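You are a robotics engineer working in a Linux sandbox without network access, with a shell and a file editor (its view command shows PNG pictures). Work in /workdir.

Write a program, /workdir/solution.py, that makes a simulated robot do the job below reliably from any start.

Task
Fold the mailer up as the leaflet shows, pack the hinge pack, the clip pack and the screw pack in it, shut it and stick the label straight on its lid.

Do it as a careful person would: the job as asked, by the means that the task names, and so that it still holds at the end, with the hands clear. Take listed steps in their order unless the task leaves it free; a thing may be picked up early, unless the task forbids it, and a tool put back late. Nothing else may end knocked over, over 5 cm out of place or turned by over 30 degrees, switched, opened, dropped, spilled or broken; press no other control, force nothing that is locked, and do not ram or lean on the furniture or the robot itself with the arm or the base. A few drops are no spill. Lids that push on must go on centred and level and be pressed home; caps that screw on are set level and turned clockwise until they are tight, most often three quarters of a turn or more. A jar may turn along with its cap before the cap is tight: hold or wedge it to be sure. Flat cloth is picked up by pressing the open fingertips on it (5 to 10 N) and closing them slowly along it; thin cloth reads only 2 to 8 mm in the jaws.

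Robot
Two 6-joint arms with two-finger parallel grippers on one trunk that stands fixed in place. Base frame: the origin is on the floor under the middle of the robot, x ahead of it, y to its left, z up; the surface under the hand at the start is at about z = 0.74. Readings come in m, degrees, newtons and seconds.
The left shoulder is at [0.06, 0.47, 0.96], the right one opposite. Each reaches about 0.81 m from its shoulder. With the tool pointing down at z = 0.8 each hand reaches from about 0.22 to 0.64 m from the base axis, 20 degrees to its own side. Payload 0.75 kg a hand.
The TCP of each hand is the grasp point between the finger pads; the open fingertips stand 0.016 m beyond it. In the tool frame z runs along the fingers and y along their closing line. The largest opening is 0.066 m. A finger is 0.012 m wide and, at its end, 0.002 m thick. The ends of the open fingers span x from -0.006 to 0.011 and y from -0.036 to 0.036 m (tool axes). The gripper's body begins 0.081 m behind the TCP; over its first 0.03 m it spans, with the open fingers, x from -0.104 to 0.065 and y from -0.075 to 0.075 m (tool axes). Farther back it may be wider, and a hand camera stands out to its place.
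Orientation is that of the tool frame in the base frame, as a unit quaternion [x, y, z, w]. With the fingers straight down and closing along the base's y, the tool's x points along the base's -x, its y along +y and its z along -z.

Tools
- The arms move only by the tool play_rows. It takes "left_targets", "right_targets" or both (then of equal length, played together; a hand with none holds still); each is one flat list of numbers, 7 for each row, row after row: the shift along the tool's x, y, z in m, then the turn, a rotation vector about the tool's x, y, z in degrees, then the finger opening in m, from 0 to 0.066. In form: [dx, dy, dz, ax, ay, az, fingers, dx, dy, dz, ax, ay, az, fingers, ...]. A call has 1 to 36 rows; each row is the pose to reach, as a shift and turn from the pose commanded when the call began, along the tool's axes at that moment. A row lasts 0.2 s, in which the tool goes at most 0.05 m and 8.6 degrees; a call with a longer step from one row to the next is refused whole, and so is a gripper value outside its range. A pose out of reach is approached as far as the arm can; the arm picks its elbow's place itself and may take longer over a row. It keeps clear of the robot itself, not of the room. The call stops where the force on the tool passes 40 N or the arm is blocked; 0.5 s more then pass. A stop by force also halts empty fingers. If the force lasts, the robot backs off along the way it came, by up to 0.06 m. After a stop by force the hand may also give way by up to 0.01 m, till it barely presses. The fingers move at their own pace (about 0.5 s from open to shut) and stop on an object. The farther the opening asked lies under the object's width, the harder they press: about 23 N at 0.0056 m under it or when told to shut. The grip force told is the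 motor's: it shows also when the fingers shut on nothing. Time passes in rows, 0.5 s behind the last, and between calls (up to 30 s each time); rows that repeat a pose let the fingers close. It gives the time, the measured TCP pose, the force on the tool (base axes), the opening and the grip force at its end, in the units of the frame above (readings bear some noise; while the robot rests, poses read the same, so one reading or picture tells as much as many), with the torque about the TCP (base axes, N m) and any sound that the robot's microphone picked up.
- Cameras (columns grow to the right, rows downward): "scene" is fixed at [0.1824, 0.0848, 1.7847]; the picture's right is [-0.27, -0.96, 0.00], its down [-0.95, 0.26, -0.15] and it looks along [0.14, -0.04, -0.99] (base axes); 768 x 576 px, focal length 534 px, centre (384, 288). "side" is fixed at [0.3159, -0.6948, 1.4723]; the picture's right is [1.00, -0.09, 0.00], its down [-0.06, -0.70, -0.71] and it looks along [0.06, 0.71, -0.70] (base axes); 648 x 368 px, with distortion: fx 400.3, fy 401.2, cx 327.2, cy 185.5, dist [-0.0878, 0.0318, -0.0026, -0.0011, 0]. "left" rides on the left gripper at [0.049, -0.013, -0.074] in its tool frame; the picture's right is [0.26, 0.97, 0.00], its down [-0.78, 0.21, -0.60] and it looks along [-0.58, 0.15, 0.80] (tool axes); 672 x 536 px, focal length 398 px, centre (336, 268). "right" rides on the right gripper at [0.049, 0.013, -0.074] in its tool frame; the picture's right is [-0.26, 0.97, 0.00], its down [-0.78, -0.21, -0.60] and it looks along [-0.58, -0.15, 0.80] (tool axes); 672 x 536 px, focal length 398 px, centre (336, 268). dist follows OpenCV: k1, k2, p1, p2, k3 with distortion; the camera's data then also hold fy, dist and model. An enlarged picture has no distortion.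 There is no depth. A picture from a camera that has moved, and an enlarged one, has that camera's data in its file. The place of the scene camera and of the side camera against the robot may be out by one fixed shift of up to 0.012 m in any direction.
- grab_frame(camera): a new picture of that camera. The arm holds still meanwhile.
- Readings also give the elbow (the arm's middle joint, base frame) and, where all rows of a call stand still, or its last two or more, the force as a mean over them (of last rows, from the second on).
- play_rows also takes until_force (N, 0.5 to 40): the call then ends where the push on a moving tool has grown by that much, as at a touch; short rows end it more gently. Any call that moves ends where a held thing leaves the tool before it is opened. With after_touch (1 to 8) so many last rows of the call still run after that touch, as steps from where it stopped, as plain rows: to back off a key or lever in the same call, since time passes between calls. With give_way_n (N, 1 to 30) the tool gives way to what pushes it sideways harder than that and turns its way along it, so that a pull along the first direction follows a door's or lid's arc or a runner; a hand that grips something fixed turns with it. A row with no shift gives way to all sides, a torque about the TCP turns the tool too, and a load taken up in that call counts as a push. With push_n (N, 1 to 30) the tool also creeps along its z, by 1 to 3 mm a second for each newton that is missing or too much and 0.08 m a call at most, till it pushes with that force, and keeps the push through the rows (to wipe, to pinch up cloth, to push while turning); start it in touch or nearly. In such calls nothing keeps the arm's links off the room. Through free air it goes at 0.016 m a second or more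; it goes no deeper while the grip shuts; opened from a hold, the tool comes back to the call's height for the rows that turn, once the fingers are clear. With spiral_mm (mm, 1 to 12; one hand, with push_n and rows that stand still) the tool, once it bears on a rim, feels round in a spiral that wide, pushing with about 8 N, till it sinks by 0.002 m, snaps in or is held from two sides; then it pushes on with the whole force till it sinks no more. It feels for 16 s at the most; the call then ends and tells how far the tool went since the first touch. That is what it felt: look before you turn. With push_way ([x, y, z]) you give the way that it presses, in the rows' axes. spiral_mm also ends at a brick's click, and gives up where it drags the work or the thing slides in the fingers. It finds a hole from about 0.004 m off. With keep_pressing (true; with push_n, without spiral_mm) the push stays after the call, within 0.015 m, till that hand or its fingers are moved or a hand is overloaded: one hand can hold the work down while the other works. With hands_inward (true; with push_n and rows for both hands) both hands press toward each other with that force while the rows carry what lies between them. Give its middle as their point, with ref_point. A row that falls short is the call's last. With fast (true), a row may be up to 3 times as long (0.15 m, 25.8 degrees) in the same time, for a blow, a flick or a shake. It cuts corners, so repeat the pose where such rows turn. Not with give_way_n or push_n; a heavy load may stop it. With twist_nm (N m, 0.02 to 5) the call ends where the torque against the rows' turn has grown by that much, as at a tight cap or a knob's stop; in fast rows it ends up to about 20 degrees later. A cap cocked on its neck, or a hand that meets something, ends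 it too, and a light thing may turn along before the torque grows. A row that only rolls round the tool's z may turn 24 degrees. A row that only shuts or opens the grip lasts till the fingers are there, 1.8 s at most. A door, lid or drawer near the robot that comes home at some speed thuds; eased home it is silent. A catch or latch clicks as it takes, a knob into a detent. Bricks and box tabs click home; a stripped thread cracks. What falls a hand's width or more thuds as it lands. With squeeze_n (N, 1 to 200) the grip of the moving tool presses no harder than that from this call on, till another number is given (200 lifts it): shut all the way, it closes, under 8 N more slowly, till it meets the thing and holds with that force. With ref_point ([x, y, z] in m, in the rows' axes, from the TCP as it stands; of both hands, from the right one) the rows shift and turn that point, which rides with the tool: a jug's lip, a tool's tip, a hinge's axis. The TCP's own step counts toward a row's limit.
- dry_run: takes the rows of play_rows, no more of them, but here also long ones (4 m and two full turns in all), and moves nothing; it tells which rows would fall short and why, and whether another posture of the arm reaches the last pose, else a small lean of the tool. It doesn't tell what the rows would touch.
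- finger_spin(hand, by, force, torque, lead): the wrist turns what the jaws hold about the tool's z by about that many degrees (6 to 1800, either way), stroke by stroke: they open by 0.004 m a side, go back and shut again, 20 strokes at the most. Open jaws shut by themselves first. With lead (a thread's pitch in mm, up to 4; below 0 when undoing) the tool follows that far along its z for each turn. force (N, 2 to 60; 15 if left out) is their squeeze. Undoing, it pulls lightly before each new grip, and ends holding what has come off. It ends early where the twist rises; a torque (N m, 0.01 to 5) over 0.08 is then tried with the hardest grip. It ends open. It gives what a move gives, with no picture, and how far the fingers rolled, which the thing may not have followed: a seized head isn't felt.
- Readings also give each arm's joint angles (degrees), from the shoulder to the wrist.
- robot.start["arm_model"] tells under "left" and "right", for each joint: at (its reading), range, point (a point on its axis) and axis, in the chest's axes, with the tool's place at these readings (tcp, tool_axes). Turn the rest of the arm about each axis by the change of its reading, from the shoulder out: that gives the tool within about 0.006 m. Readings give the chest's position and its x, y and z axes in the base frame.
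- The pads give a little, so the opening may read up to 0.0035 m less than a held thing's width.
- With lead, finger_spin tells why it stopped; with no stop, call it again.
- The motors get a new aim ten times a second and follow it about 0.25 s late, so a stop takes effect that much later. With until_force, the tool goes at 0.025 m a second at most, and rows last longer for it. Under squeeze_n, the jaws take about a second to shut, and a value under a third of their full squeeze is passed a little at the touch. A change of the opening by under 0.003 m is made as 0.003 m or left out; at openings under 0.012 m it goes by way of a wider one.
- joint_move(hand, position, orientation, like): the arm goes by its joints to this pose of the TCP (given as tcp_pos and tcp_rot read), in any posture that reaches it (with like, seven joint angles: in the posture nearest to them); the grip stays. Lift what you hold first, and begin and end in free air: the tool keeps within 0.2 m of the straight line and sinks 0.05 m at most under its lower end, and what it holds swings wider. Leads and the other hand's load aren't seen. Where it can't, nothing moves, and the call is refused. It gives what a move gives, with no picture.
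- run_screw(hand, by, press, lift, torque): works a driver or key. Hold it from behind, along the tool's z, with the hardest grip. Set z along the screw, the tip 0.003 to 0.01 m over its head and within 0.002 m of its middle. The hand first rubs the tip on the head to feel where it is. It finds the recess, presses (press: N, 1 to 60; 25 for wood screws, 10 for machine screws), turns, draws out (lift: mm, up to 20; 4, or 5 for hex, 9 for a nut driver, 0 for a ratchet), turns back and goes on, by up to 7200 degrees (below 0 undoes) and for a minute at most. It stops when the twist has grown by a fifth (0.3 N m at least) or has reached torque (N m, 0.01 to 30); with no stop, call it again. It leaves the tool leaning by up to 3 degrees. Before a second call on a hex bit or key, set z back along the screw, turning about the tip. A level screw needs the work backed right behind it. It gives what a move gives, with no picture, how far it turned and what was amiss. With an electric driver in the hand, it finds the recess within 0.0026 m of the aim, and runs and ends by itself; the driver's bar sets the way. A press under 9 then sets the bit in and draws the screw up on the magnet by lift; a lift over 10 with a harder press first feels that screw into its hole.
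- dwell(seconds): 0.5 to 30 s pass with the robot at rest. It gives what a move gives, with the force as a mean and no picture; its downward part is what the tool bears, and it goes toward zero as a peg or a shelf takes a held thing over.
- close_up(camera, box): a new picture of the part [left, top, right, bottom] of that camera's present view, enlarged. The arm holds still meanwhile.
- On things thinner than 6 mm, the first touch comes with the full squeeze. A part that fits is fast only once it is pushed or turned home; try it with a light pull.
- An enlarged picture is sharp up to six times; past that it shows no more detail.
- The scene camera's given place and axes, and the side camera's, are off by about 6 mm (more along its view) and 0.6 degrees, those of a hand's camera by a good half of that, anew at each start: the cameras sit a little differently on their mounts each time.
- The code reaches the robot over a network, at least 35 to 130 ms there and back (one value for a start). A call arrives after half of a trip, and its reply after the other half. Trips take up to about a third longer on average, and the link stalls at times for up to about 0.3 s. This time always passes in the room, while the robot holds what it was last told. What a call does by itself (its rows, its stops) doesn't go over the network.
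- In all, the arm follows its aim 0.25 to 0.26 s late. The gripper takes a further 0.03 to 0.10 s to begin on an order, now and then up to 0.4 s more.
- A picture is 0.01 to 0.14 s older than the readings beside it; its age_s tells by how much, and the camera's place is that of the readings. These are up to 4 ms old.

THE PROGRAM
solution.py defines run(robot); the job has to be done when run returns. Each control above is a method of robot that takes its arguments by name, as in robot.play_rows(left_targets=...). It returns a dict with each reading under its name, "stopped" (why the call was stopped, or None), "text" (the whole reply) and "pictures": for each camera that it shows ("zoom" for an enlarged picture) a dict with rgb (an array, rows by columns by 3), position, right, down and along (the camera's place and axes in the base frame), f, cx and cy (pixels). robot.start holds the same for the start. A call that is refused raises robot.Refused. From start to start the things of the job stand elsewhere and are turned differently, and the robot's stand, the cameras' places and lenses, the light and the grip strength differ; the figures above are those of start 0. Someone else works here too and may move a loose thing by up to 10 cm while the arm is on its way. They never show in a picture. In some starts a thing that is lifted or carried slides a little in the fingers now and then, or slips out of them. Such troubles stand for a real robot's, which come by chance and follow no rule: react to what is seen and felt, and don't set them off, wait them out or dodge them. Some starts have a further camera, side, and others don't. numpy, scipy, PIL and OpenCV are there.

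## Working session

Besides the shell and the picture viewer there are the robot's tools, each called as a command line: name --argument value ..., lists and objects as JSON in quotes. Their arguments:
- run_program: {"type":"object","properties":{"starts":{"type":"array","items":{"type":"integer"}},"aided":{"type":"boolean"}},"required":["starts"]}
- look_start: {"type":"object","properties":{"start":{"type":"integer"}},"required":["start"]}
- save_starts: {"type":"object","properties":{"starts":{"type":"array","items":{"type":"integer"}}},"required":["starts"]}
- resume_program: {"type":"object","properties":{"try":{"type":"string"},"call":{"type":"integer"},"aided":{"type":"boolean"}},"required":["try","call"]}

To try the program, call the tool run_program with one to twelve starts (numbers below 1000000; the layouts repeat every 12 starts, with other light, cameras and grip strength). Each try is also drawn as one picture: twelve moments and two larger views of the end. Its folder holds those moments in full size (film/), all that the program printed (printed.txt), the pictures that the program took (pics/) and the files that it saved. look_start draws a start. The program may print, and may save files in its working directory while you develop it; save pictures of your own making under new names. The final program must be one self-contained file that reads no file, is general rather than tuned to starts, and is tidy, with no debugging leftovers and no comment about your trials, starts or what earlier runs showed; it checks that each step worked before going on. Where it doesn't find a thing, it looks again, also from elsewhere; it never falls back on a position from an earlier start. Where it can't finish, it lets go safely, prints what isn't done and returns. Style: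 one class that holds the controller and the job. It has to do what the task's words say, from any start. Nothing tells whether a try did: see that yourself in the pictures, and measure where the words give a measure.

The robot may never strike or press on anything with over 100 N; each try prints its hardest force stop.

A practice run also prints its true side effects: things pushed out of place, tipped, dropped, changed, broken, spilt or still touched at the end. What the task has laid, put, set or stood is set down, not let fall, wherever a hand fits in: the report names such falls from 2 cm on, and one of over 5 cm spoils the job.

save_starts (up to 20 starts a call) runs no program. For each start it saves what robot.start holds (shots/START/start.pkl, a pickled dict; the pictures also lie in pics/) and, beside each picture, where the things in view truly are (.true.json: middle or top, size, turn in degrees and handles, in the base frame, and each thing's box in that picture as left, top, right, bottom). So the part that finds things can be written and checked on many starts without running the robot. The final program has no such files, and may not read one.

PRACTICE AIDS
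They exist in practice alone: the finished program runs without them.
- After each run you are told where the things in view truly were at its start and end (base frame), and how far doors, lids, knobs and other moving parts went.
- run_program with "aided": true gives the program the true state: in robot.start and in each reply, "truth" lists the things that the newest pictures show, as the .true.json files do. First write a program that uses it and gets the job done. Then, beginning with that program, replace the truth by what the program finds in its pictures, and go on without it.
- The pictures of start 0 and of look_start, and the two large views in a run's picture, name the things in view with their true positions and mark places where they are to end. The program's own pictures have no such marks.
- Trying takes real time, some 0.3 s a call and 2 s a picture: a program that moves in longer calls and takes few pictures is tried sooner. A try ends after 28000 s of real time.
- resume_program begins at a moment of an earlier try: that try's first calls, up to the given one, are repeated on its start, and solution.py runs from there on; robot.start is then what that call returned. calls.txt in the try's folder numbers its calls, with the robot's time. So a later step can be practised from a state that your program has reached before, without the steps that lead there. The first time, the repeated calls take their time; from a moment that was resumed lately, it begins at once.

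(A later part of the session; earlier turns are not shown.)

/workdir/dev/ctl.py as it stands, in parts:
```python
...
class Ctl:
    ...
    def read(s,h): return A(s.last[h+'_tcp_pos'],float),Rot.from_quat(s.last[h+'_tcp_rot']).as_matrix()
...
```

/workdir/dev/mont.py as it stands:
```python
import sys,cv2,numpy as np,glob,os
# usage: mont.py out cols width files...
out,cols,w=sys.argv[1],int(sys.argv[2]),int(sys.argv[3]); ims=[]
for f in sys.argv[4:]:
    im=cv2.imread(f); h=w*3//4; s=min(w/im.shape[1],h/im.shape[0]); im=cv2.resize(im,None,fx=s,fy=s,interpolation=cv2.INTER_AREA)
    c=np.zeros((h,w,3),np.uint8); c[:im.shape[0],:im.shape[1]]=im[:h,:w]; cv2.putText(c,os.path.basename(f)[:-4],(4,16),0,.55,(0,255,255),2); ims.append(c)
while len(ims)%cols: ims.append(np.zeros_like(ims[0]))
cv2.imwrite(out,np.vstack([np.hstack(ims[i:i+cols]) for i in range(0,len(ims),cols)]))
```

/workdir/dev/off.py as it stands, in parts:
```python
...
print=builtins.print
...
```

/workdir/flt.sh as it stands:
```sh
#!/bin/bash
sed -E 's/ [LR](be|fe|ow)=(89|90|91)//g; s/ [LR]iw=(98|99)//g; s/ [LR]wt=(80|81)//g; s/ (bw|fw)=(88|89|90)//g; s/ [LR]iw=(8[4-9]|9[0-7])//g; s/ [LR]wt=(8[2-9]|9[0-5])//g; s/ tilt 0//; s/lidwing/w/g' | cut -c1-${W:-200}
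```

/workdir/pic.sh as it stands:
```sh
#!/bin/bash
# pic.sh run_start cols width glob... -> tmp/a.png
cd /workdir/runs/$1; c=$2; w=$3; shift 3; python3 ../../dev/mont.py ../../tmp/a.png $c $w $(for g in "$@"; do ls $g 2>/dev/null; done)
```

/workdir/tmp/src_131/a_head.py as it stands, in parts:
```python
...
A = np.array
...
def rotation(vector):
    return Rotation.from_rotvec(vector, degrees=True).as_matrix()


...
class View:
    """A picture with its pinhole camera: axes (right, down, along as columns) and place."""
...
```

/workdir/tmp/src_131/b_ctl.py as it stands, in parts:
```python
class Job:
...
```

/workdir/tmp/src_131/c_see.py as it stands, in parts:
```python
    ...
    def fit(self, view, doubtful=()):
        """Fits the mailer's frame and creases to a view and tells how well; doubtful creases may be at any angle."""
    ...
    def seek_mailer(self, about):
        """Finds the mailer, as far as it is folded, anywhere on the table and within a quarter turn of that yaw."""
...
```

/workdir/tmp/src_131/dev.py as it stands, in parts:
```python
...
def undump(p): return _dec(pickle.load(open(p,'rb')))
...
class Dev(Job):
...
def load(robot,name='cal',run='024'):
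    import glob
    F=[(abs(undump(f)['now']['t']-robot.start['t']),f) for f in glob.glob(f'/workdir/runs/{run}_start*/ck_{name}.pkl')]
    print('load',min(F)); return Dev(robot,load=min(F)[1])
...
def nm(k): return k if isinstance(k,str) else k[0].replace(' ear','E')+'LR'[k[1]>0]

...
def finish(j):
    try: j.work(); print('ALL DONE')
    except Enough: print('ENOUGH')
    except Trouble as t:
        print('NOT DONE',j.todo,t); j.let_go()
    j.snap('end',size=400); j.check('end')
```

View /workdir/runs/131_start170/film.png

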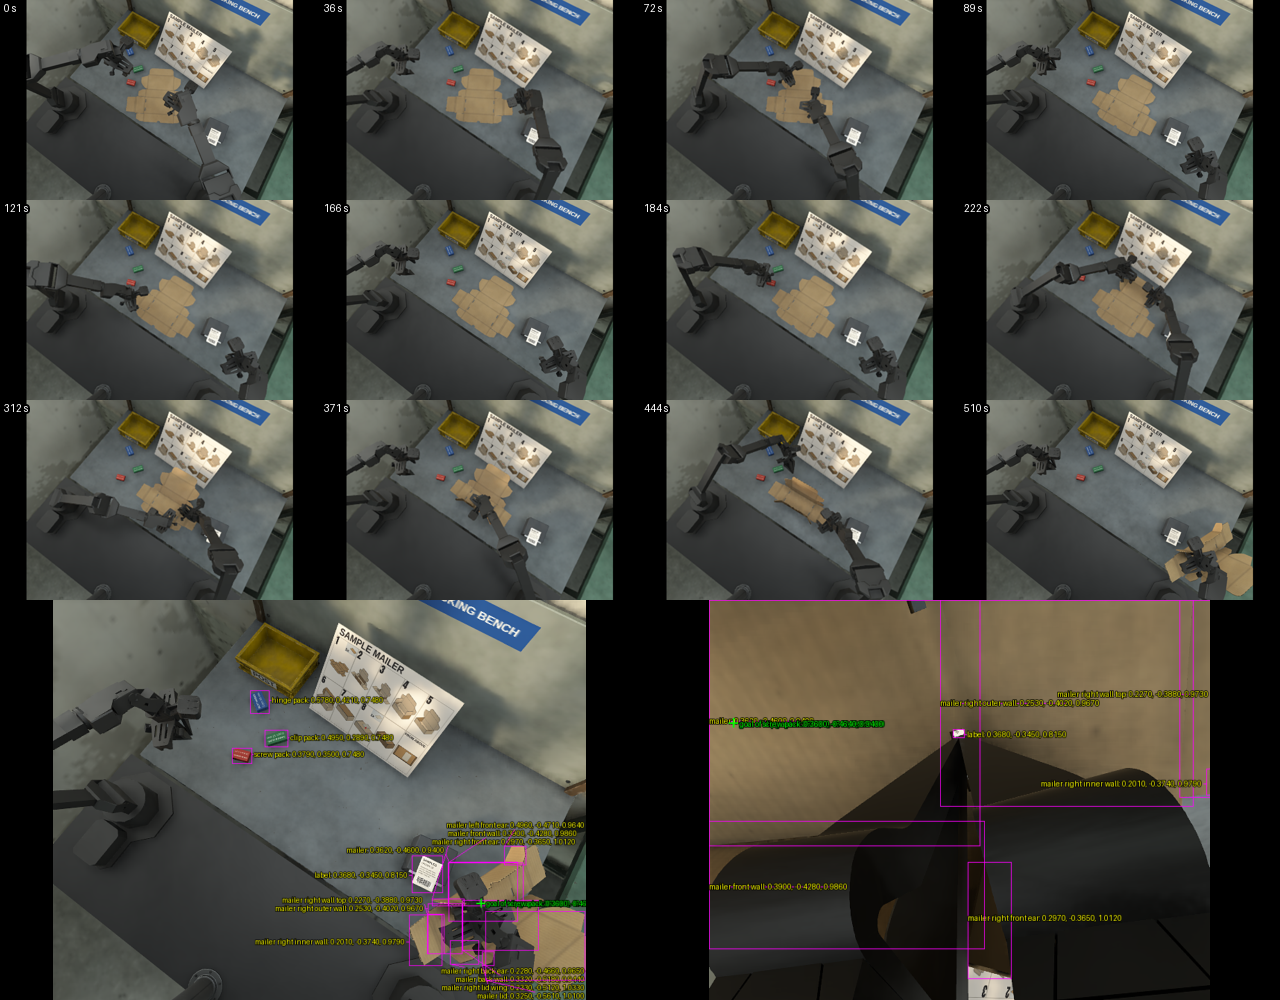

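```bash
cd /workdir; ./pic.sh 131_start170 3 420 pics/294_zoom.png pics/309_zoom.png pics/339_zoom.png pics/359_zoom.png pics/374_zoom.png film/10_444s.png; sed -n 270,300p runs/131_start170/calls.txt | tr '\n' ';'
```

```text
270 372.4 s play_rows;271 374.8 s play_rows;272 377.5 s play_rows;273 377.6 s close_up;274 380.5 s play_rows;275 381.5 s play_rows;276 382.3 s play_rows;277 384.4 s play_rows;278 389.0 s play_rows;279 390.5 s play_rows;280 398.4 s play_rows;281 399.2 s play_rows;282 408.8 s dwell;283 412.8 s play_rows;284 414.3 s play_rows;285 415.5 s play_rows;286 417.0 s play_rows;287 417.8 s play_rows;288 418.6 s play_rows;289 419.5 s play_rows;290 420.4 s play_rows;291 424.4 s play_rows;292 425.5 s play_rows;293 426.5 s play_rows;294 427.5 s play_rows;295 437.2 s dwell;296 439.8 s play_rows;297 441.2 s play_rows;298 443.9 s play_rows;299 446.2 s play_rows;300 446.3 s close_up;
```

View /workdir/tmp/a.png

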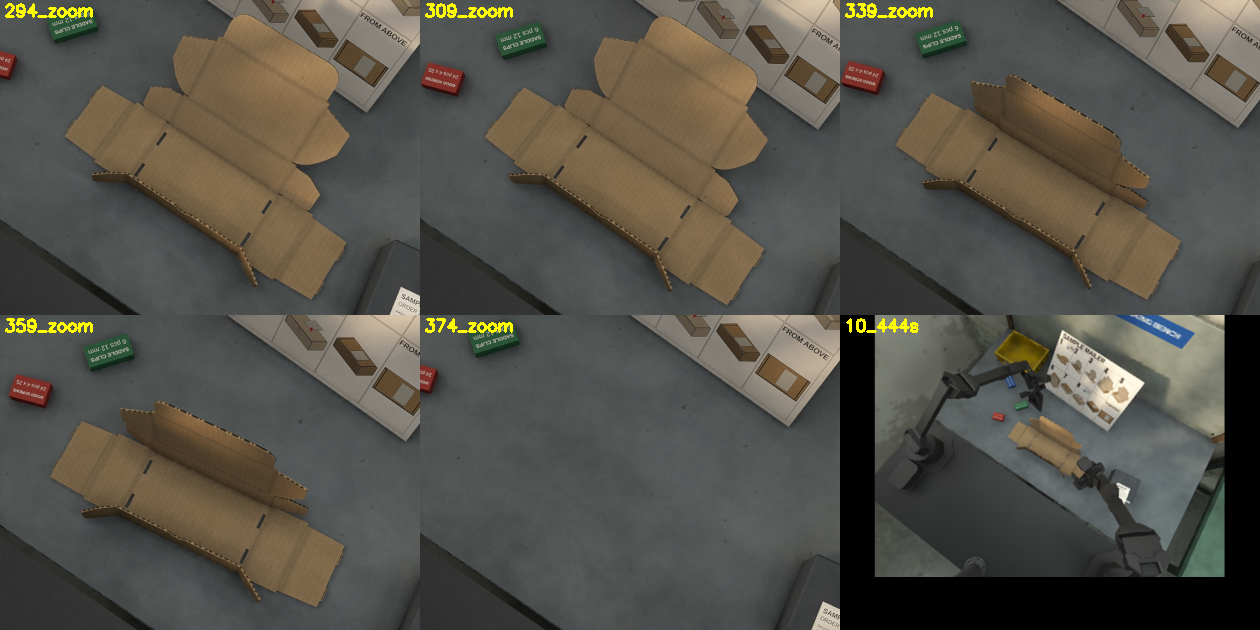

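```bash
cd /workdir; python3 dev/mont.py tmp/a.png 4 400 runs/131_start171/pics/{336,370,410,452}_zoom.png runs/131_start171/pics/{466,497,543,598}_zoom.png runs/131_start177/pics/{366,404,419,460}_zoom.png runs/131_start177/pics/{498,514,553,661}_zoom.png
```

```text
(no output)
```

View /workdir/tmp/a.png

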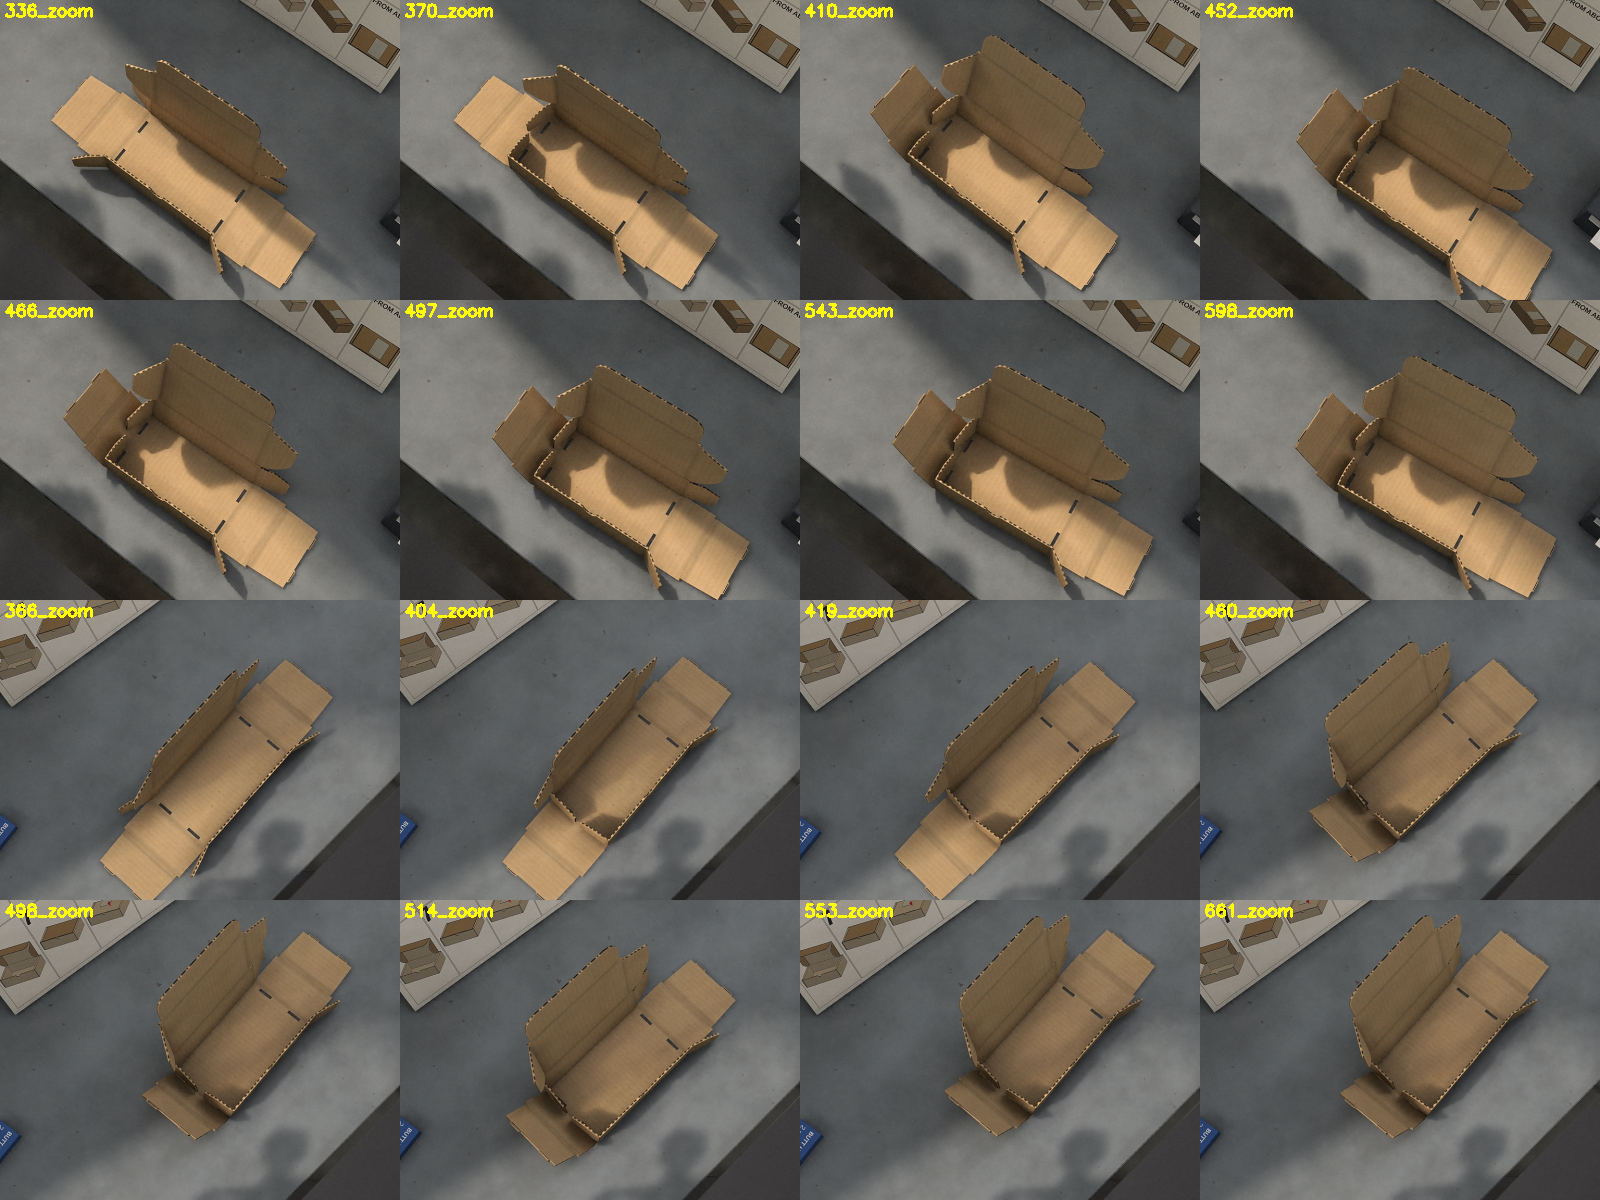

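```bash
cd /workdir; cat dev/full.py; cat r.sh b.sh seg.sh; cat dev/off.py; cat > dev/part.py <<'E'
def main(robot):
    j=Dev(robot); j.until='left side wall'; finish(j)
E
./b.sh dev/part.py
```

```text
def main(robot):
    finish(Dev(robot))
#!/bin/bash
# r.sh 'until' : build a solution that resumes at the matching checkpoint and stops after that step
cd /workdir; echo "def main(robot):
    finish(resume(robot, ${1:+\"$1\"}))" > dev/r.py; ./b.sh dev/r.py
#!/bin/bash
cd /workdir; cat src/[a-y]_*.py src/dev.py $1 > solution.py; python3 -m py_compile solution.py; date +%T
#!/bin/bash
# [T=1] seg.sh run_start 'from pattern' nlines
cd /workdir; grep -v '^== check' runs/$1/log.txt | grep -v "^${T:+ZZ}~" | sed -n "/$2/,\$p" | head -${3:-40} | ./flt.sh | cut -c1-${W:-165}
# offline helper: exec the sources
import glob,sys,os,builtins
src=''.join(open(f).read() for f in sorted(glob.glob('/workdir/src/[a-y]_*.py')))+open('/workdir/src/dev.py').read()
exec(compile(src,'solution','exec'),globals())
print=builtins.print
class NoRobot:
    def __init__(s,n): s.start=pickle.load(open(f'/workdir/shots/{n%12}/start.pkl','rb'))
02:09:13
```

run_program --starts '[171,177,170,178]' --aided true

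```text
start 171: the program ran to its end; ended at 692 s after 438 calls; force stops 0; side effects: none; picture: runs/132_start171/film.png
truly, at the start (base frame, m): mailer middle [0.374, 0.008, 0.741], turned -57.0 degrees; hinge pack middle [0.638, 0.41, 0.748], turned 112.0 degrees; mailer inside top [0.378, 0.011, 0.743], turned -57.0 degrees; clip pack middle [0.364, 0.407, 0.748], turned 64.0 degrees; screw pack middle [0.53, 0.456, 0.748], turned 45.0 degrees; label middle [0.515, -0.35, 0.815], turned -95.0 degrees; mailer front wall middle [0.306, -0.036, 0.741], turned to -0.0 degrees (shut 90.0, open 0.0); mailer right front ear middle [0.371, -0.135, 0.741], turned to -0.0 degrees (shut 90.0, open 0.0); mailer right outer wall middle [0.443, -0.097, 0.741], turned to -0.0 degrees (shut 90.0, open 0.0); mailer right wall top middle [0.459, -0.123, 0.741], turned to 0.0 degrees (shut 90.0, open 0.0); mailer back wall middle [0.443, 0.053, 0.741], turned to -0.0 degrees (shut 90.0, open 0.0); mailer left back ear middle [0.377, 0.151, 0.741], turned to 0.0 degrees (shut 90.0, open 0.0); mailer left inner wall middle [0.272, 0.166, 0.741], turned to 0.0 degrees (shut 90.0, open 0.0); mailer right back ear middle [0.506, -0.047, 0.741], turned to 0.0 degrees (shut 90.0, open 0.0); mailer right inner wall middle [0.476, -0.149, 0.741], turned to 0.0 degrees (shut 90.0, open 0.0); mailer left lid wing middle [0.452, 0.186, 0.741], turned to 0.0 degrees (shut 90.0, open 0.0)
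truly, at the end (base frame, m): mailer middle [0.388, -0.018, 0.741], turned -87.0 degrees; hinge pack middle [0.638, 0.41, 0.748], turned 112.0 degrees; mailer inside top [0.392, -0.018, 0.743], turned -87.0 degrees; clip pack middle [0.364, 0.407, 0.748], turned 64.0 degrees; screw pack middle [0.53, 0.456, 0.748], turned 45.0 degrees; label middle [0.515, -0.35, 0.815], turned -95.0 degrees; mailer right inner wall middle [0.398, -0.205, 0.742], turned to 0.4 degrees (shut 90.0, open 0.0); label feeder middle [0.555, -0.354, 0.777], turned -95.0 degrees; mailer right front ear middle [0.328, -0.137, 0.768], turned to -30.0 degrees (shut 90.0, open 0.0); mailer right wall top middle [0.396, -0.175, 0.742], turned to -0.5 degrees (shut 90.0, open 0.0); mailer right lid wing middle [0.459, -0.122, 0.849], turned to 0.1 degrees (shut 90.0, open 0.0); mailer left inner wall middle [0.381, 0.108, 0.817], turned to 2.2 degrees (shut 90.0, open 0.0); mailer left wall top middle [0.381, 0.114, 0.787], turned to 50.4 degrees (shut 90.0, open 0.0); mailer right outer wall middle [0.394, -0.144, 0.742], turned to 0.1 degrees (shut 90.0, open 0.0); mailer left lid wing middle [0.443, 0.091, 0.85], turned to 13.3 degrees (shut 90.0, open 0.0); mailer right back ear middle [0.457, -0.132, 0.767], turned to -16.2 degrees (shut 90.0, open 0.0)
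truly, parts that move: mailer front wall turns from 90 (shut) to 0 (open) degrees: -0 at the start, -0 to 154 on the way, 90.6 at the end; mailer right front ear turns from 90 (shut) to 0 (open) degrees: -0 at the start, -56.1 to -0 on the way, -30 at the end; mailer right outer wall turns from 90 (shut) to 0 (open) degrees: -0 at the start, -0 to 0.2 on the way, 0.1 at the end; mailer right wall top turns from 90 (shut) to 0 (open) degrees: 0 at the start, -0.7 to 0 on the way, -0.5 at the end; mailer back wall turns from 90 (shut) to 0 (open) degrees: -0 at the start, -0.1 to 149.6 on the way, 83.6 at the end; mailer left back ear turns from 90 (shut) to 0 (open) degrees: 0 at the start, -34 to 143.4 on the way, 89.2 at the end; mailer left inner wall turns from 90 (shut) to 0 (open) degrees: 0 at the start, 0 to 30.9 on the way, 2.2 at the end; mailer right back ear turns from 90 (shut) to 0 (open) degrees: 0 at the start, -34 to 0.1 on the way, -16.2 at the end

start 177: the program ran to its end; ended at 647 s after 456 calls; force stops 0; side effects: none; picture: runs/132_start177/film.png
truly, at the start (base frame, m): mailer middle [0.315, -0.093, 0.741], turned -113.0 degrees; hinge pack middle [0.574, 0.249, 0.748], turned 100.0 degrees; mailer inside top [0.319, -0.094, 0.743], turned -113.0 degrees; clip pack middle [0.352, 0.274, 0.748], turned 154.0 degrees; screw pack middle [0.239, 0.28, 0.748], turned -44.0 degrees; label middle [0.536, -0.411, 0.815], turned -113.0 degrees; mailer left inner wall middle [0.389, 0.079, 0.741], turned to 0.0 degrees (shut 90.0, open 0.0); mailer left wall top middle [0.377, 0.052, 0.741], turned to 0.0 degrees (shut 90.0, open 0.0); mailer left front ear middle [0.288, 0.048, 0.741], turned to -0.0 degrees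 (shut 90.0, open 0.0); mailer left outer wall middle [0.365, 0.023, 0.741], turned to -0.0 degrees (shut 90.0, open 0.0); mailer front wall middle [0.241, -0.061, 0.741], turned to 0.0 degrees (shut 90.0, open 0.0); mailer right front ear middle [0.195, -0.17, 0.741], turned to -0.0 degrees (shut 90.0, open 0.0); mailer right outer wall middle [0.266, -0.209, 0.741], turned to -0.0 degrees (shut 90.0, open 0.0); mailer right wall top middle [0.254, -0.237, 0.741], turned to 0.0 degrees (shut 90.0, open 0.0); mailer back wall middle [0.39, -0.125, 0.741], turned to -0.0 degrees (shut 90.0, open 0.0); mailer left back ear middle [0.436, -0.015, 0.741], turned to 0.0 degrees (shut 90.0, open 0.0)
truly, at the end (base frame, m): mailer middle [0.386, -0.022, 0.741], turned -88.0 degrees; hinge pack middle [0.545, 0.289, 0.748], turned 100.0 degrees; mailer inside top [0.39, -0.022, 0.743], turned -88.0 degrees; clip pack middle [0.347, 0.349, 0.748], turned 154.0 degrees; screw pack middle [0.239, 0.28, 0.748], turned -44.0 degrees; label middle [0.536, -0.411, 0.815], turned -113.0 degrees; mailer right inner wall middle [0.392, -0.209, 0.742], turned to 0.2 degrees (shut 90.0, open 0.0); mailer right front ear middle [0.327, -0.141, 0.768], turned to -23.6 degrees (shut 90.0, open 0.0); mailer right wall top middle [0.391, -0.179, 0.742], turned to -0.2 degrees (shut 90.0, open 0.0); mailer right lid wing middle [0.453, -0.127, 0.849], turned to 0.1 degrees (shut 90.0, open 0.0); label feeder middle [0.573, -0.427, 0.777], turned -113.0 degrees; mailer left inner wall middle [0.382, 0.103, 0.817], turned to 5.6 degrees (shut 90.0, open 0.0); mailer left wall top middle [0.382, 0.11, 0.788], turned to 47.6 degrees (shut 90.0, open 0.0); mailer right outer wall middle [0.39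, -0.148, 0.742], turned to 0.1 degrees (shut 90.0, open 0.0); mailer left lid wing middle [0.443, 0.086, 0.85], turned to 8.2 degrees (shut 90.0, open 0.0); mailer right back ear middle [0.454, -0.137, 0.767], turned to -19.2 degrees (shut 90.0, open 0.0)
truly, parts that move: mailer left inner wall turns from 90 (shut) to 0 (open) degrees: 0 at the start, 0 to 18.5 on the way, 5.6 at the end; mailer left wall top turns from 90 (shut) to 0 (open) degrees: 0 at the start, 0 to 86.8 on the way, 47.6 at the end; mailer left front ear turns from 90 (shut) to 0 (open) degrees: -0 at the start, -46.6 to 152.6 on the way, 90.6 at the end; mailer left outer wall turns from 90 (shut) to 0 (open) degrees: -0 at the start, -0 to 90.5 on the way, 82.2 at the end; mailer front wall turns from 90 (shut) to 0 (open) degrees: 0 at the start, 0 to 151.4 on the way, 90.1 at the end; mailer right front ear turns from 90 (shut) to 0 (open) degrees: -0 at the start, -46.6 to 0.1 on the way, -23.6 at the end; mailer right outer wall turns from 90 (shut) to 0 (open) degrees: -0 at the start, -0 to 0.1 on the way, 0.1 at the end; mailer right wall top turns from 90 (shut) to 0 (open) degrees: 0 at the start, -0.6 to 0 on the way, -0.2 at the end

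start 170: the program ran to its end; ended at 647 s after 441 calls; force stops 0; side effects: none; picture: runs/132_start170/film.png
truly, at the start (base frame, m): mailer middle [0.362, 0.025, 0.741], turned -60.0 degrees; hinge pack middle [0.578, 0.421, 0.748], turned 56.0 degrees; mailer inside top [0.366, 0.027, 0.743], turned -60.0 degrees; clip pack middle [0.495, 0.289, 0.748], turned 142.0 degrees; screw pack middle [0.389, 0.27, 0.748], turned 108.0 degrees; label middle [0.368, -0.345, 0.815], turned -82.0 degrees; mailer right front ear middle [0.352, -0.118, 0.741], turned to -0.0 degrees (shut 90.0, open 0.0); mailer right outer wall middle [0.425, -0.084, 0.741], turned to -0.0 degrees (shut 90.0, open 0.0); mailer front wall middle [0.292, -0.016, 0.741], turned to 0.0 degrees (shut 90.0, open 0.0); mailer right wall top middle [0.44, -0.111, 0.741], turned to 0.0 degrees (shut 90.0, open 0.0); mailer right inner wall middle [0.456, -0.137, 0.741], turned to 0.0 degrees (shut 90.0, open 0.0); mailer right back ear middle [0.491, -0.038, 0.741], turned to 0.0 degrees (shut 90.0, open 0.0); mailer back wall middle [0.433, 0.066, 0.741], turned to -0.0 degrees (shut 90.0, open 0.0); mailer left back ear middle [0.373, 0.168, 0.741], turned to 0.0 degrees (shut 90.0, open 0.0); mailer left inner wall middle [0.269, 0.187, 0.741], turned to 0.0 degrees (shut 90.0, open 0.0); mailer left wall top middle [0.284, 0.161, 0.741], turned to 0.0 degrees (shut 90.0, open 0.0)
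truly, at the end (base frame, m): mailer middle [0.388, -0.025, 0.741], turned -87.0 degrees; hinge pack middle [0.578, 0.421, 0.748], turned 56.0 degrees; mailer inside top [0.392, -0.025, 0.743], turned -87.0 degrees; clip pack middle [0.495, 0.289, 0.748], turned 142.0 degrees; screw pack middle [0.318, 0.331, 0.748], turned 110.0 degrees; label middle [0.368, -0.345, 0.815], turned -82.0 degrees; label feeder middle [0.408, -0.34, 0.777], turned -82.0 degrees; mailer right inner wall middle [0.398, -0.212, 0.742], turned to 0.0 degrees (shut 90.0, open 0.0); mailer right front ear middle [0.328, -0.144, 0.768], turned to -29.8 degrees (shut 90.0, open 0.0); mailer right wall top middle [0.396, -0.182, 0.742], turned to -0.0 degrees (shut 90.0, open 0.0); mailer right lid wing middle [0.46, -0.128, 0.849], turned to 0.1 degrees (shut 90.0, open 0.0); mailer left inner wall middle [0.381, 0.102, 0.818], turned to 4.0 degrees (shut 90.0, open 0.0); mailer left wall top middle [0.38, 0.108, 0.788], turned to 45.6 degrees (shut 90.0, open 0.0); mailer right outer wall middle [0.394, -0.151, 0.742], turned to 0.1 degrees (shut 90.0, open 0.0); mailer left lid wing middle [0.443, 0.085, 0.85], turned to 13.8 degrees (shut 90.0, open 0.0); mailer right back ear middle [0.456, -0.139, 0.767], turned to -13.0 degrees (shut 90.0, open 0.0)
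truly, parts that move: mailer right front ear turns from 90 (shut) to 0 (open) degrees: -0 at the start, -55.7 to -0 on the way, -29.8 at the end; mailer right outer wall turns from 90 (shut) to 0 (open) degrees: -0 at the start, -0.1 to 0.1 on the way, 0.1 at the end; mailer front wall turns from 90 (shut) to 0 (open) degrees: 0 at the start, 0 to 153.9 on the way, 90.4 at the end; mailer right wall top turns from 90 (shut) to 0 (open) degrees: 0 at the start, -0.5 to 0 on the way, -0 at the end; mailer right inner wall turns from 90 (shut) to 0 (open) degrees: 0 at the start, 0 to 0.6 on the way, 0 at the end; mailer right back ear turns from 90 (shut) to 0 (open) degrees: 0 at the start, -27.8 to 0.1 on the way, -13 at the end; mailer back wall turns from 90 (shut) to 0 (open) degrees: -0 at the start, -0 to 147.9 on the way, 83.4 at the end; mailer left back ear turns from 90 (shut) to 0 (open) degrees: 0 at the start, -27.8 to 144.2 on the way, 88.1 at the end

start 178: the program ran to its end; ended at 738 s after 490 calls; force stops 0; side effects: none; picture: runs/132_start178/film.png
truly, at the start (base frame, m): mailer middle [0.409, -0.11, 0.741], turned 58.0 degrees; hinge pack middle [0.45, 0.251, 0.748], turned -151.0 degrees; mailer inside top [0.406, -0.108, 0.743], turned 58.0 degrees; clip pack middle [0.342, 0.339, 0.748], turned -58.0 degrees; screw pack middle [0.627, 0.353, 0.748], turned -71.0 degrees; label middle [0.432, -0.352, 0.815], turned -99.0 degrees; mailer left back ear middle [0.278, -0.169, 0.741], turned to 0.0 degrees (shut 90.0, open 0.0); mailer left outer wall middle [0.343, -0.217, 0.741], turned to -0.0 degrees (shut 90.0, open 0.0); mailer back wall middle [0.339, -0.067, 0.741], turned to -0.0 degrees (shut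 90.0, open 0.0); mailer left wall top middle [0.326, -0.243, 0.741], turned to 0.0 degrees (shut 90.0, open 0.0); mailer left lid wing middle [0.215, -0.116, 0.741], turned to 0.0 degrees (shut 90.0, open 0.0); mailer left inner wall middle [0.311, -0.269, 0.741], turned to 0.0 degrees (shut 90.0, open 0.0); mailer lid middle [0.272, -0.025, 0.741], turned to -0.0 degrees (shut 90.0, open 0.0); mailer left front ear middle [0.415, -0.253, 0.741], turned to -0.0 degrees (shut 90.0, open 0.0); mailer front wall middle [0.478, -0.153, 0.741], turned to 0.0 degrees (shut 90.0, open 0.0); mailer right back ear middle [0.403, 0.033, 0.741], turned to 0.0 degrees (shut 90.0, open 0.0)
truly, at the end (base frame, m): mailer middle [0.395, -0.024, 0.741], turned -85.0 degrees; hinge pack middle [0.505, 0.292, 0.748], turned -151.0 degrees; mailer inside top [0.399, -0.023, 0.743], turned -85.0 degrees; clip pack middle [0.342, 0.339, 0.748], turned -58.0 degrees; screw pack middle [0.627, 0.353, 0.748], turned -71.0 degrees; label middle [0.432, -0.352, 0.815], turned -99.0 degrees; label feeder middle [0.472, -0.358, 0.777], turned -99.0 degrees; mailer right inner wall middle [0.411, -0.21, 0.742], turned to 0.4 degrees (shut 90.0, open 0.0); mailer right front ear middle [0.34, -0.144, 0.768], turned to -27.8 degrees (shut 90.0, open 0.0); mailer right wall top middle [0.408, -0.18, 0.742], turned to -0.4 degrees (shut 90.0, open 0.0); mailer right lid wing middle [0.465, -0.125, 0.85], turned to 0.1 degrees (shut 90.0, open 0.0); mailer left inner wall middle [0.385, 0.101, 0.816], turned to 4.5 degrees (shut 90.0, open 0.0); mailer left wall top middle [0.384, 0.109, 0.787], turned to 50.8 degrees (shut 90.0, open 0.0); mailer right outer wall middle [0.406, -0.149, 0.742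], turned to 0.1 degrees (shut 90.0, open 0.0); mailer left lid wing middle [0.443, 0.087, 0.85], turned to 11.6 degrees (shut 90.0, open 0.0); mailer right back ear middle [0.467, -0.136, 0.767], turned to -14.3 degrees (shut 90.0, open 0.0)
truly, parts that move: mailer left back ear turns from 90 (shut) to 0 (open) degrees: 0 at the start, -30.3 to 142.9 on the way, 89.4 at the end; mailer left outer wall turns from 90 (shut) to 0 (open) degrees: -0 at the start, -0 to 90.5 on the way, 80.1 at the end; mailer back wall turns from 90 (shut) to 0 (open) degrees: -0 at the start, -0 to 135.1 on the way, 85.9 at the end; mailer left wall top turns from 90 (shut) to 0 (open) degrees: 0 at the start, 0 to 88.3 on the way, 50.8 at the end; mailer left lid wing turns from 90 (shut) to 0 (open) degrees: 0 at the start, 0 to 31.7 on the way, 11.6 at the end; mailer left inner wall turns from 90 (shut) to 0 (open) degrees: 0 at the start, 0 to 17.3 on the way, 4.5 at the end; mailer lid turns from 90 (shut) to 0 (open) degrees: -0 at the start, -0.2 to 8.8 on the way, 0.9 at the end; mailer left front ear turns from 90 (shut) to 0 (open) degrees: -0 at the start, -53.1 to 151.2 on the way, 88.8 at the end
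```

```bash
cd /workdir; for s in 171 177 170 178; do echo "== $s"; grep -v '^~' runs/132_start$s/log.txt | grep -E '=====|#' | sed -E 's/box .*tilt [0-9.]+//' | grep -E 'Llidwing|llidwing|=====' | sed -E 's/(right|R)[a-z]*=-?[0-9]+//g' | cut -c1-110 | tail -22; done
```

```text
== 171
===== the front wall 0 195 254.6
===== the back wall 0 247 335.0
  #9    Llidwing=14 lid=5   
  #10    bw=86 Llidwing=14 lid=1   
  #11 look   Llidwing=14   
  #12 look   Llidwing=14   
===== the back wall 1 282 403.1
  #13 look   Lfe=-30 Llidwing=14   
  #14    Lfe=-30 Llidwing=14 lid=4   
  #15    bw=150 Lbe=-34 Llidwing=12   
  #16 look   Llidwing=12  
===== the left ears 0 328 490.7
  #17 look   Lfe=-30 Llidwing=12 
  #20    bw=76 Lbe=143 Lfe=86 Llidwing=12  
  #21    bw=93 fw=80 Lbe=85 Llidwing=12 lid=1  
  #23 look   Llidwing=12  
===== the left side wall 0 386 610.7
  #27 upright   fw=91 Lfe=90 Liw=2 Llidwing=14 Low=90 Lwt=6  
  #28 top   fw=91 Lfe=90 Liw=14 Llidwing=14 Low=90 Lwt=28  
  #29 top   Lbe=89 Lfe=89 Liw=9 Llidwing=14 Low=88 Lwt=87  
  #30 look   Liw=2 Llidwing=13 Lwt=50  
  #31 end   Liw=2 Llidwing=13 Lwt=50  
== 177
  #1 cranked   Llidwing=11
  #2 under   bw=1 Llidwing=19
  #3    bw=92 Llidwing=21 lid=7
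===== the front wall 0 234 272.5
===== the back wall 0 293 354.4
  #9    Lfe=-24 Llidwing=12 lid=5   
  #10    bw=142 Lbe=-13 Llidwing=12    
  #11 look   Lfe=-24 Llidwing=12 
===== the back wall 1 326 420.1
  #12    Lbe=-40 Lfe=-24 Llidwing=9  
  #13 look   Lfe=-24 Llidwing=8 
===== the left ears 0 349 458.5
  #16    bw=77 fw=78 Lbe=146 Lfe=91 Llidwing=8  
  #17    bw=92 fw=78 Lbe=87 Llidwing=8 lid=1  
  #19 look   Llidwing=8  
===== the left side wall 0 394 551.2
  #20 look   Llidwing=8  
  #24 upright   fw=90 Lfe=91 Liw=6 Llidwing=9 Low=87 Lwt=15  
  #25 top   fw=90 Lfe=91 Liw=13 Llidwing=9 Low=90 Lwt=34  
  #26 top   Lbe=90 Lfe=91 Liw=10 Llidwing=8 Low=90 Lwt=86  
  #27 look   Liw=6 Llidwing=8 Lwt=48  
  #28 end   Liw=6 Llidwing=8 Lwt=48  
== 170
===== raising the lid 0 175 200.9
  #1 cranked   Llidwing=15
  #2 under   bw=1 Llidwing=23
  #3    bw=91 Llidwing=25 lid=6
===== the front wall 0 227 283.3
===== the back wall 0 279 363.1
  #9 look   Lfe=-30 Llidwing=16 
  #10    Lfe=-30 Llidwing=16 lid=5  
  #11    bw=148 Lbe=-28 Llidwing=16   
  #12 look   Lbe=-13 Lfe=-30 Llidwing=16
===== the left ears 0 328 452.1
  #13 look   Lfe=-30 Llidwing=16 
  #16    bw=73 fw=81 Lbe=144 Lfe=86 Llidwing=16  
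  #17    bw=92 fw=81 Lbe=86 Llidwing=16 lid=1  
  #19 look   Llidwing=16  
===== the left side wall 0 391 570.5
  #23 upright   fw=90 Lfe=90 Liw=2 Llidwing=15 Low=90 Lwt=4  
  #24 top   fw=90 Lfe=91 Liw=9 Llidwing=15 Low=90 Lwt=31  
  #25 top   fw=90 Lbe=90 Lfe=91 Liw=17 Llidwing=15 Low=90 Lwt=67  
  #26 look   Liw=4 Llidwing=14 Lwt=46  
  #27 end   Liw=4 Llidwing=14 Lwt=46  
== 178
  #2 under   bw=1 Llidwing=19
  #3    bw=91 Llidwing=24 lid=7
===== the front wall 0 251 324.4
===== the back wall 0 307 407.8
  #10    Lfe=-28 Llidwing=13 lid=5   
  #11    bw=135 Lbe=-1 Llidwing=13   
  #12 look   Lbe=-1 Lfe=-28 Llidwing=13  
===== the back wall 1 347 487.4
  #13 look   Lfe=-28 Llidwing=13  
  #14    Lbe=-30 Lfe=-28 Llidwing=11  
  #15 look   Lfe=-28 Llidwing=11 
===== the left ears 0 380 544.1
  #16 look   Lfe=-28 Llidwing=11 
  #19    bw=75 fw=80 Lbe=143 Lfe=86 Llidwing=11 
  #20    bw=93 fw=80 Lbe=85 Llidwing=11 lid=1  
  #22 look   Llidwing=11  
===== the left side wall 0 442 663.1
  #26 upright   fw=90 Lfe=89 Liw=4 Llidwing=12 Low=88 Lwt=12  
  #27 top   fw=90 Lfe=90 Liw=12 Llidwing=12 Low=90 Lwt=33  
  #28 top   Lbe=89 Lfe=89 Liw=10 Llidwing=12 Low=89 Lwt=88  
  #29 look   Liw=4 Llidwing=12 Lwt=51  
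  #30 end   Liw=4 Llidwing=12 Lwt=51  
```

```bash
cd /workdir; cat > tmp/wfit.py <<'E'
exec(open('/workdir/dev/off.py').read())
import json
def pic(run,n):
    d=json.load(open(f'/workdir/runs/{run}/pics/{n}_zoom.json')); d['rgb']=cv2.imread(f'/workdir/runs/{run}/pics/{n}_zoom.png')[:,:,::-1].copy(); return d
for st,ns in ((171,[215,231,270,302,321,336,370]),(177,[262,272,311,343,366,404,419])):
    j=Dev(None,load=f'/workdir/runs/132_start{st}/ck_the_left_side_wall0.pkl')
    g=undump(sorted(glob.glob(f'/workdir/runs/132_start{st}/g*.pkl'))[-1]); v0=g['view']
    base=dict(j.folds)
    for k,n in enumerate(ns):
        v=View(pic(f'131_start{st}',n),v0.cast)
        # apply scene fix as in scene_view
        v.axes=rotation(j.scene_fix[3:])@v.axes if False else v.axes
        raw=View(pic(f'131_start{st}','005'))
        v.place=v0.place; 
        import inspect
        if k==0 and st==171: print(inspect.getsource(Job.scene_view) if 0 else '')
        f={**dict.fromkeys(base,0.),('wing',-1):14.}
        best=None
        for back,front,ear in ((50,0,0),(50,90,-25),(86,90,-25),(88,90,88)):
            j.folds={**f,'back':back,'front':front,('front ear',-1):ear,('back ear',-1):ear if back>60 else 0,('front ear',1):-25*(front>0),('back ear',1):-15*(back>60)}
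            j.origin=A([386 if n>ns[0] else 338,-15,j.table]); j.yaw=-90
            j.scene_view=lambda *a: v
            j.seek_mailer(-90)
            q=Job.fit(j,v,('front','back',('wing',-1),('wing',1)))
            if best is None or q>best[0]: best=(q,j.origin.copy(),j.yaw,dict(j.folds))
        q,o,y,f=best
        print(st,n,round(q,2),o[:2].round(),round(y,1),{nm(k):round(f[k]) for k in ('front','back',('wing',-1),('wing',1))})
E
grep -n "def scene_view" -A12 src/c_cal.py; python3 tmp/wfit.py
```

```text
2:    def scene_view(self, middle=None, width=None):
3-        """A picture of the scene camera; with a middle (base frame), enlarged to that width there."""
4-        if middle is None:
5-            view = View(self.call("grab_frame", camera="scene")["pictures"]["scene"], self.cast["scene"])
6-        else:
7-            size = A(self.scene.rgb.shape[1::-1])
8-            half = size / 2 * min(1, width * self.scene.f / norm(middle - self.scene.place) / size[0])
9-            at = np.clip(self.scene.pixel(middle), half, size - half)
10-            box = [int(v) for v in (*(at - half), *(at + half))]
11-            view = View(self.call("close_up", camera="scene", box=box)["pictures"]["zoom"], self.cast["scene"])
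12-        view.told = view.place, view.axes
13-        view.place, view.axes = view.place + self.scene_fix[:3], rotation(self.scene_fix[3:]) @ view.axes
14-        return view

171 215 0.99 [345.  -7.] -90.6 {'front': 0, 'back': 47, 'wingL': 14, 'wingR': 3}
171 231 1.0 [396. -14.] -89.3 {'front': 3, 'back': 44, 'wingL': 13, 'wingR': 1}
171 270 0.92 [400. -13.] -89.8 {'front': 79, 'back': 45, 'wingL': 13, 'wingR': -1}
171 302 0.89 [393.  -9.] -86.2 {'front': 94, 'back': 86, 'wingL': 13, 'wingR': 0}
171 321 0.91 [388.  -8.] -84.5 {'front': 91, 'back': 89, 'wingL': 10, 'wingR': 1}
171 336 0.9 [393.  -9.] -89.4 {'front': 91, 'back': 87, 'wingL': 10, 'wingR': 1}
171 370 0.94 [394. -13.] -89.6 {'front': 93, 'back': 89, 'wingL': 33, 'wingR': 1}
177 262 1.0 [347. -10.] -91.5 {'front': 3, 'back': 46, 'wingL': 18, 'wingR': 2}
177 272 0.99 [395. -18.] -90.4 {'front': 2, 'back': 42, 'wingL': 17, 'wingR': 3}
177 311 0.94 [395. -19.] -90.8 {'front': 89, 'back': 42, 'wingL': 17, 'wingR': 3}
177 343 0.81 [384. -17.] -86.8 {'front': 89, 'back': 86, 'wingL': 17, 'wingR': 0}
177 366 0.87 [381. -15.] -86.0 {'front': 85, 'back': 92, 'wingL': 11, 'wingR': -1}
177 404 0.93 [381. -16.] -84.7 {'front': 89, 'back': 91, 'wingL': 12, 'wingR': 0}
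177 419 0.91 [393. -15.] -88.6 {'front': 89, 'back': 89, 'wingL': 12, 'wingR': 0}
```

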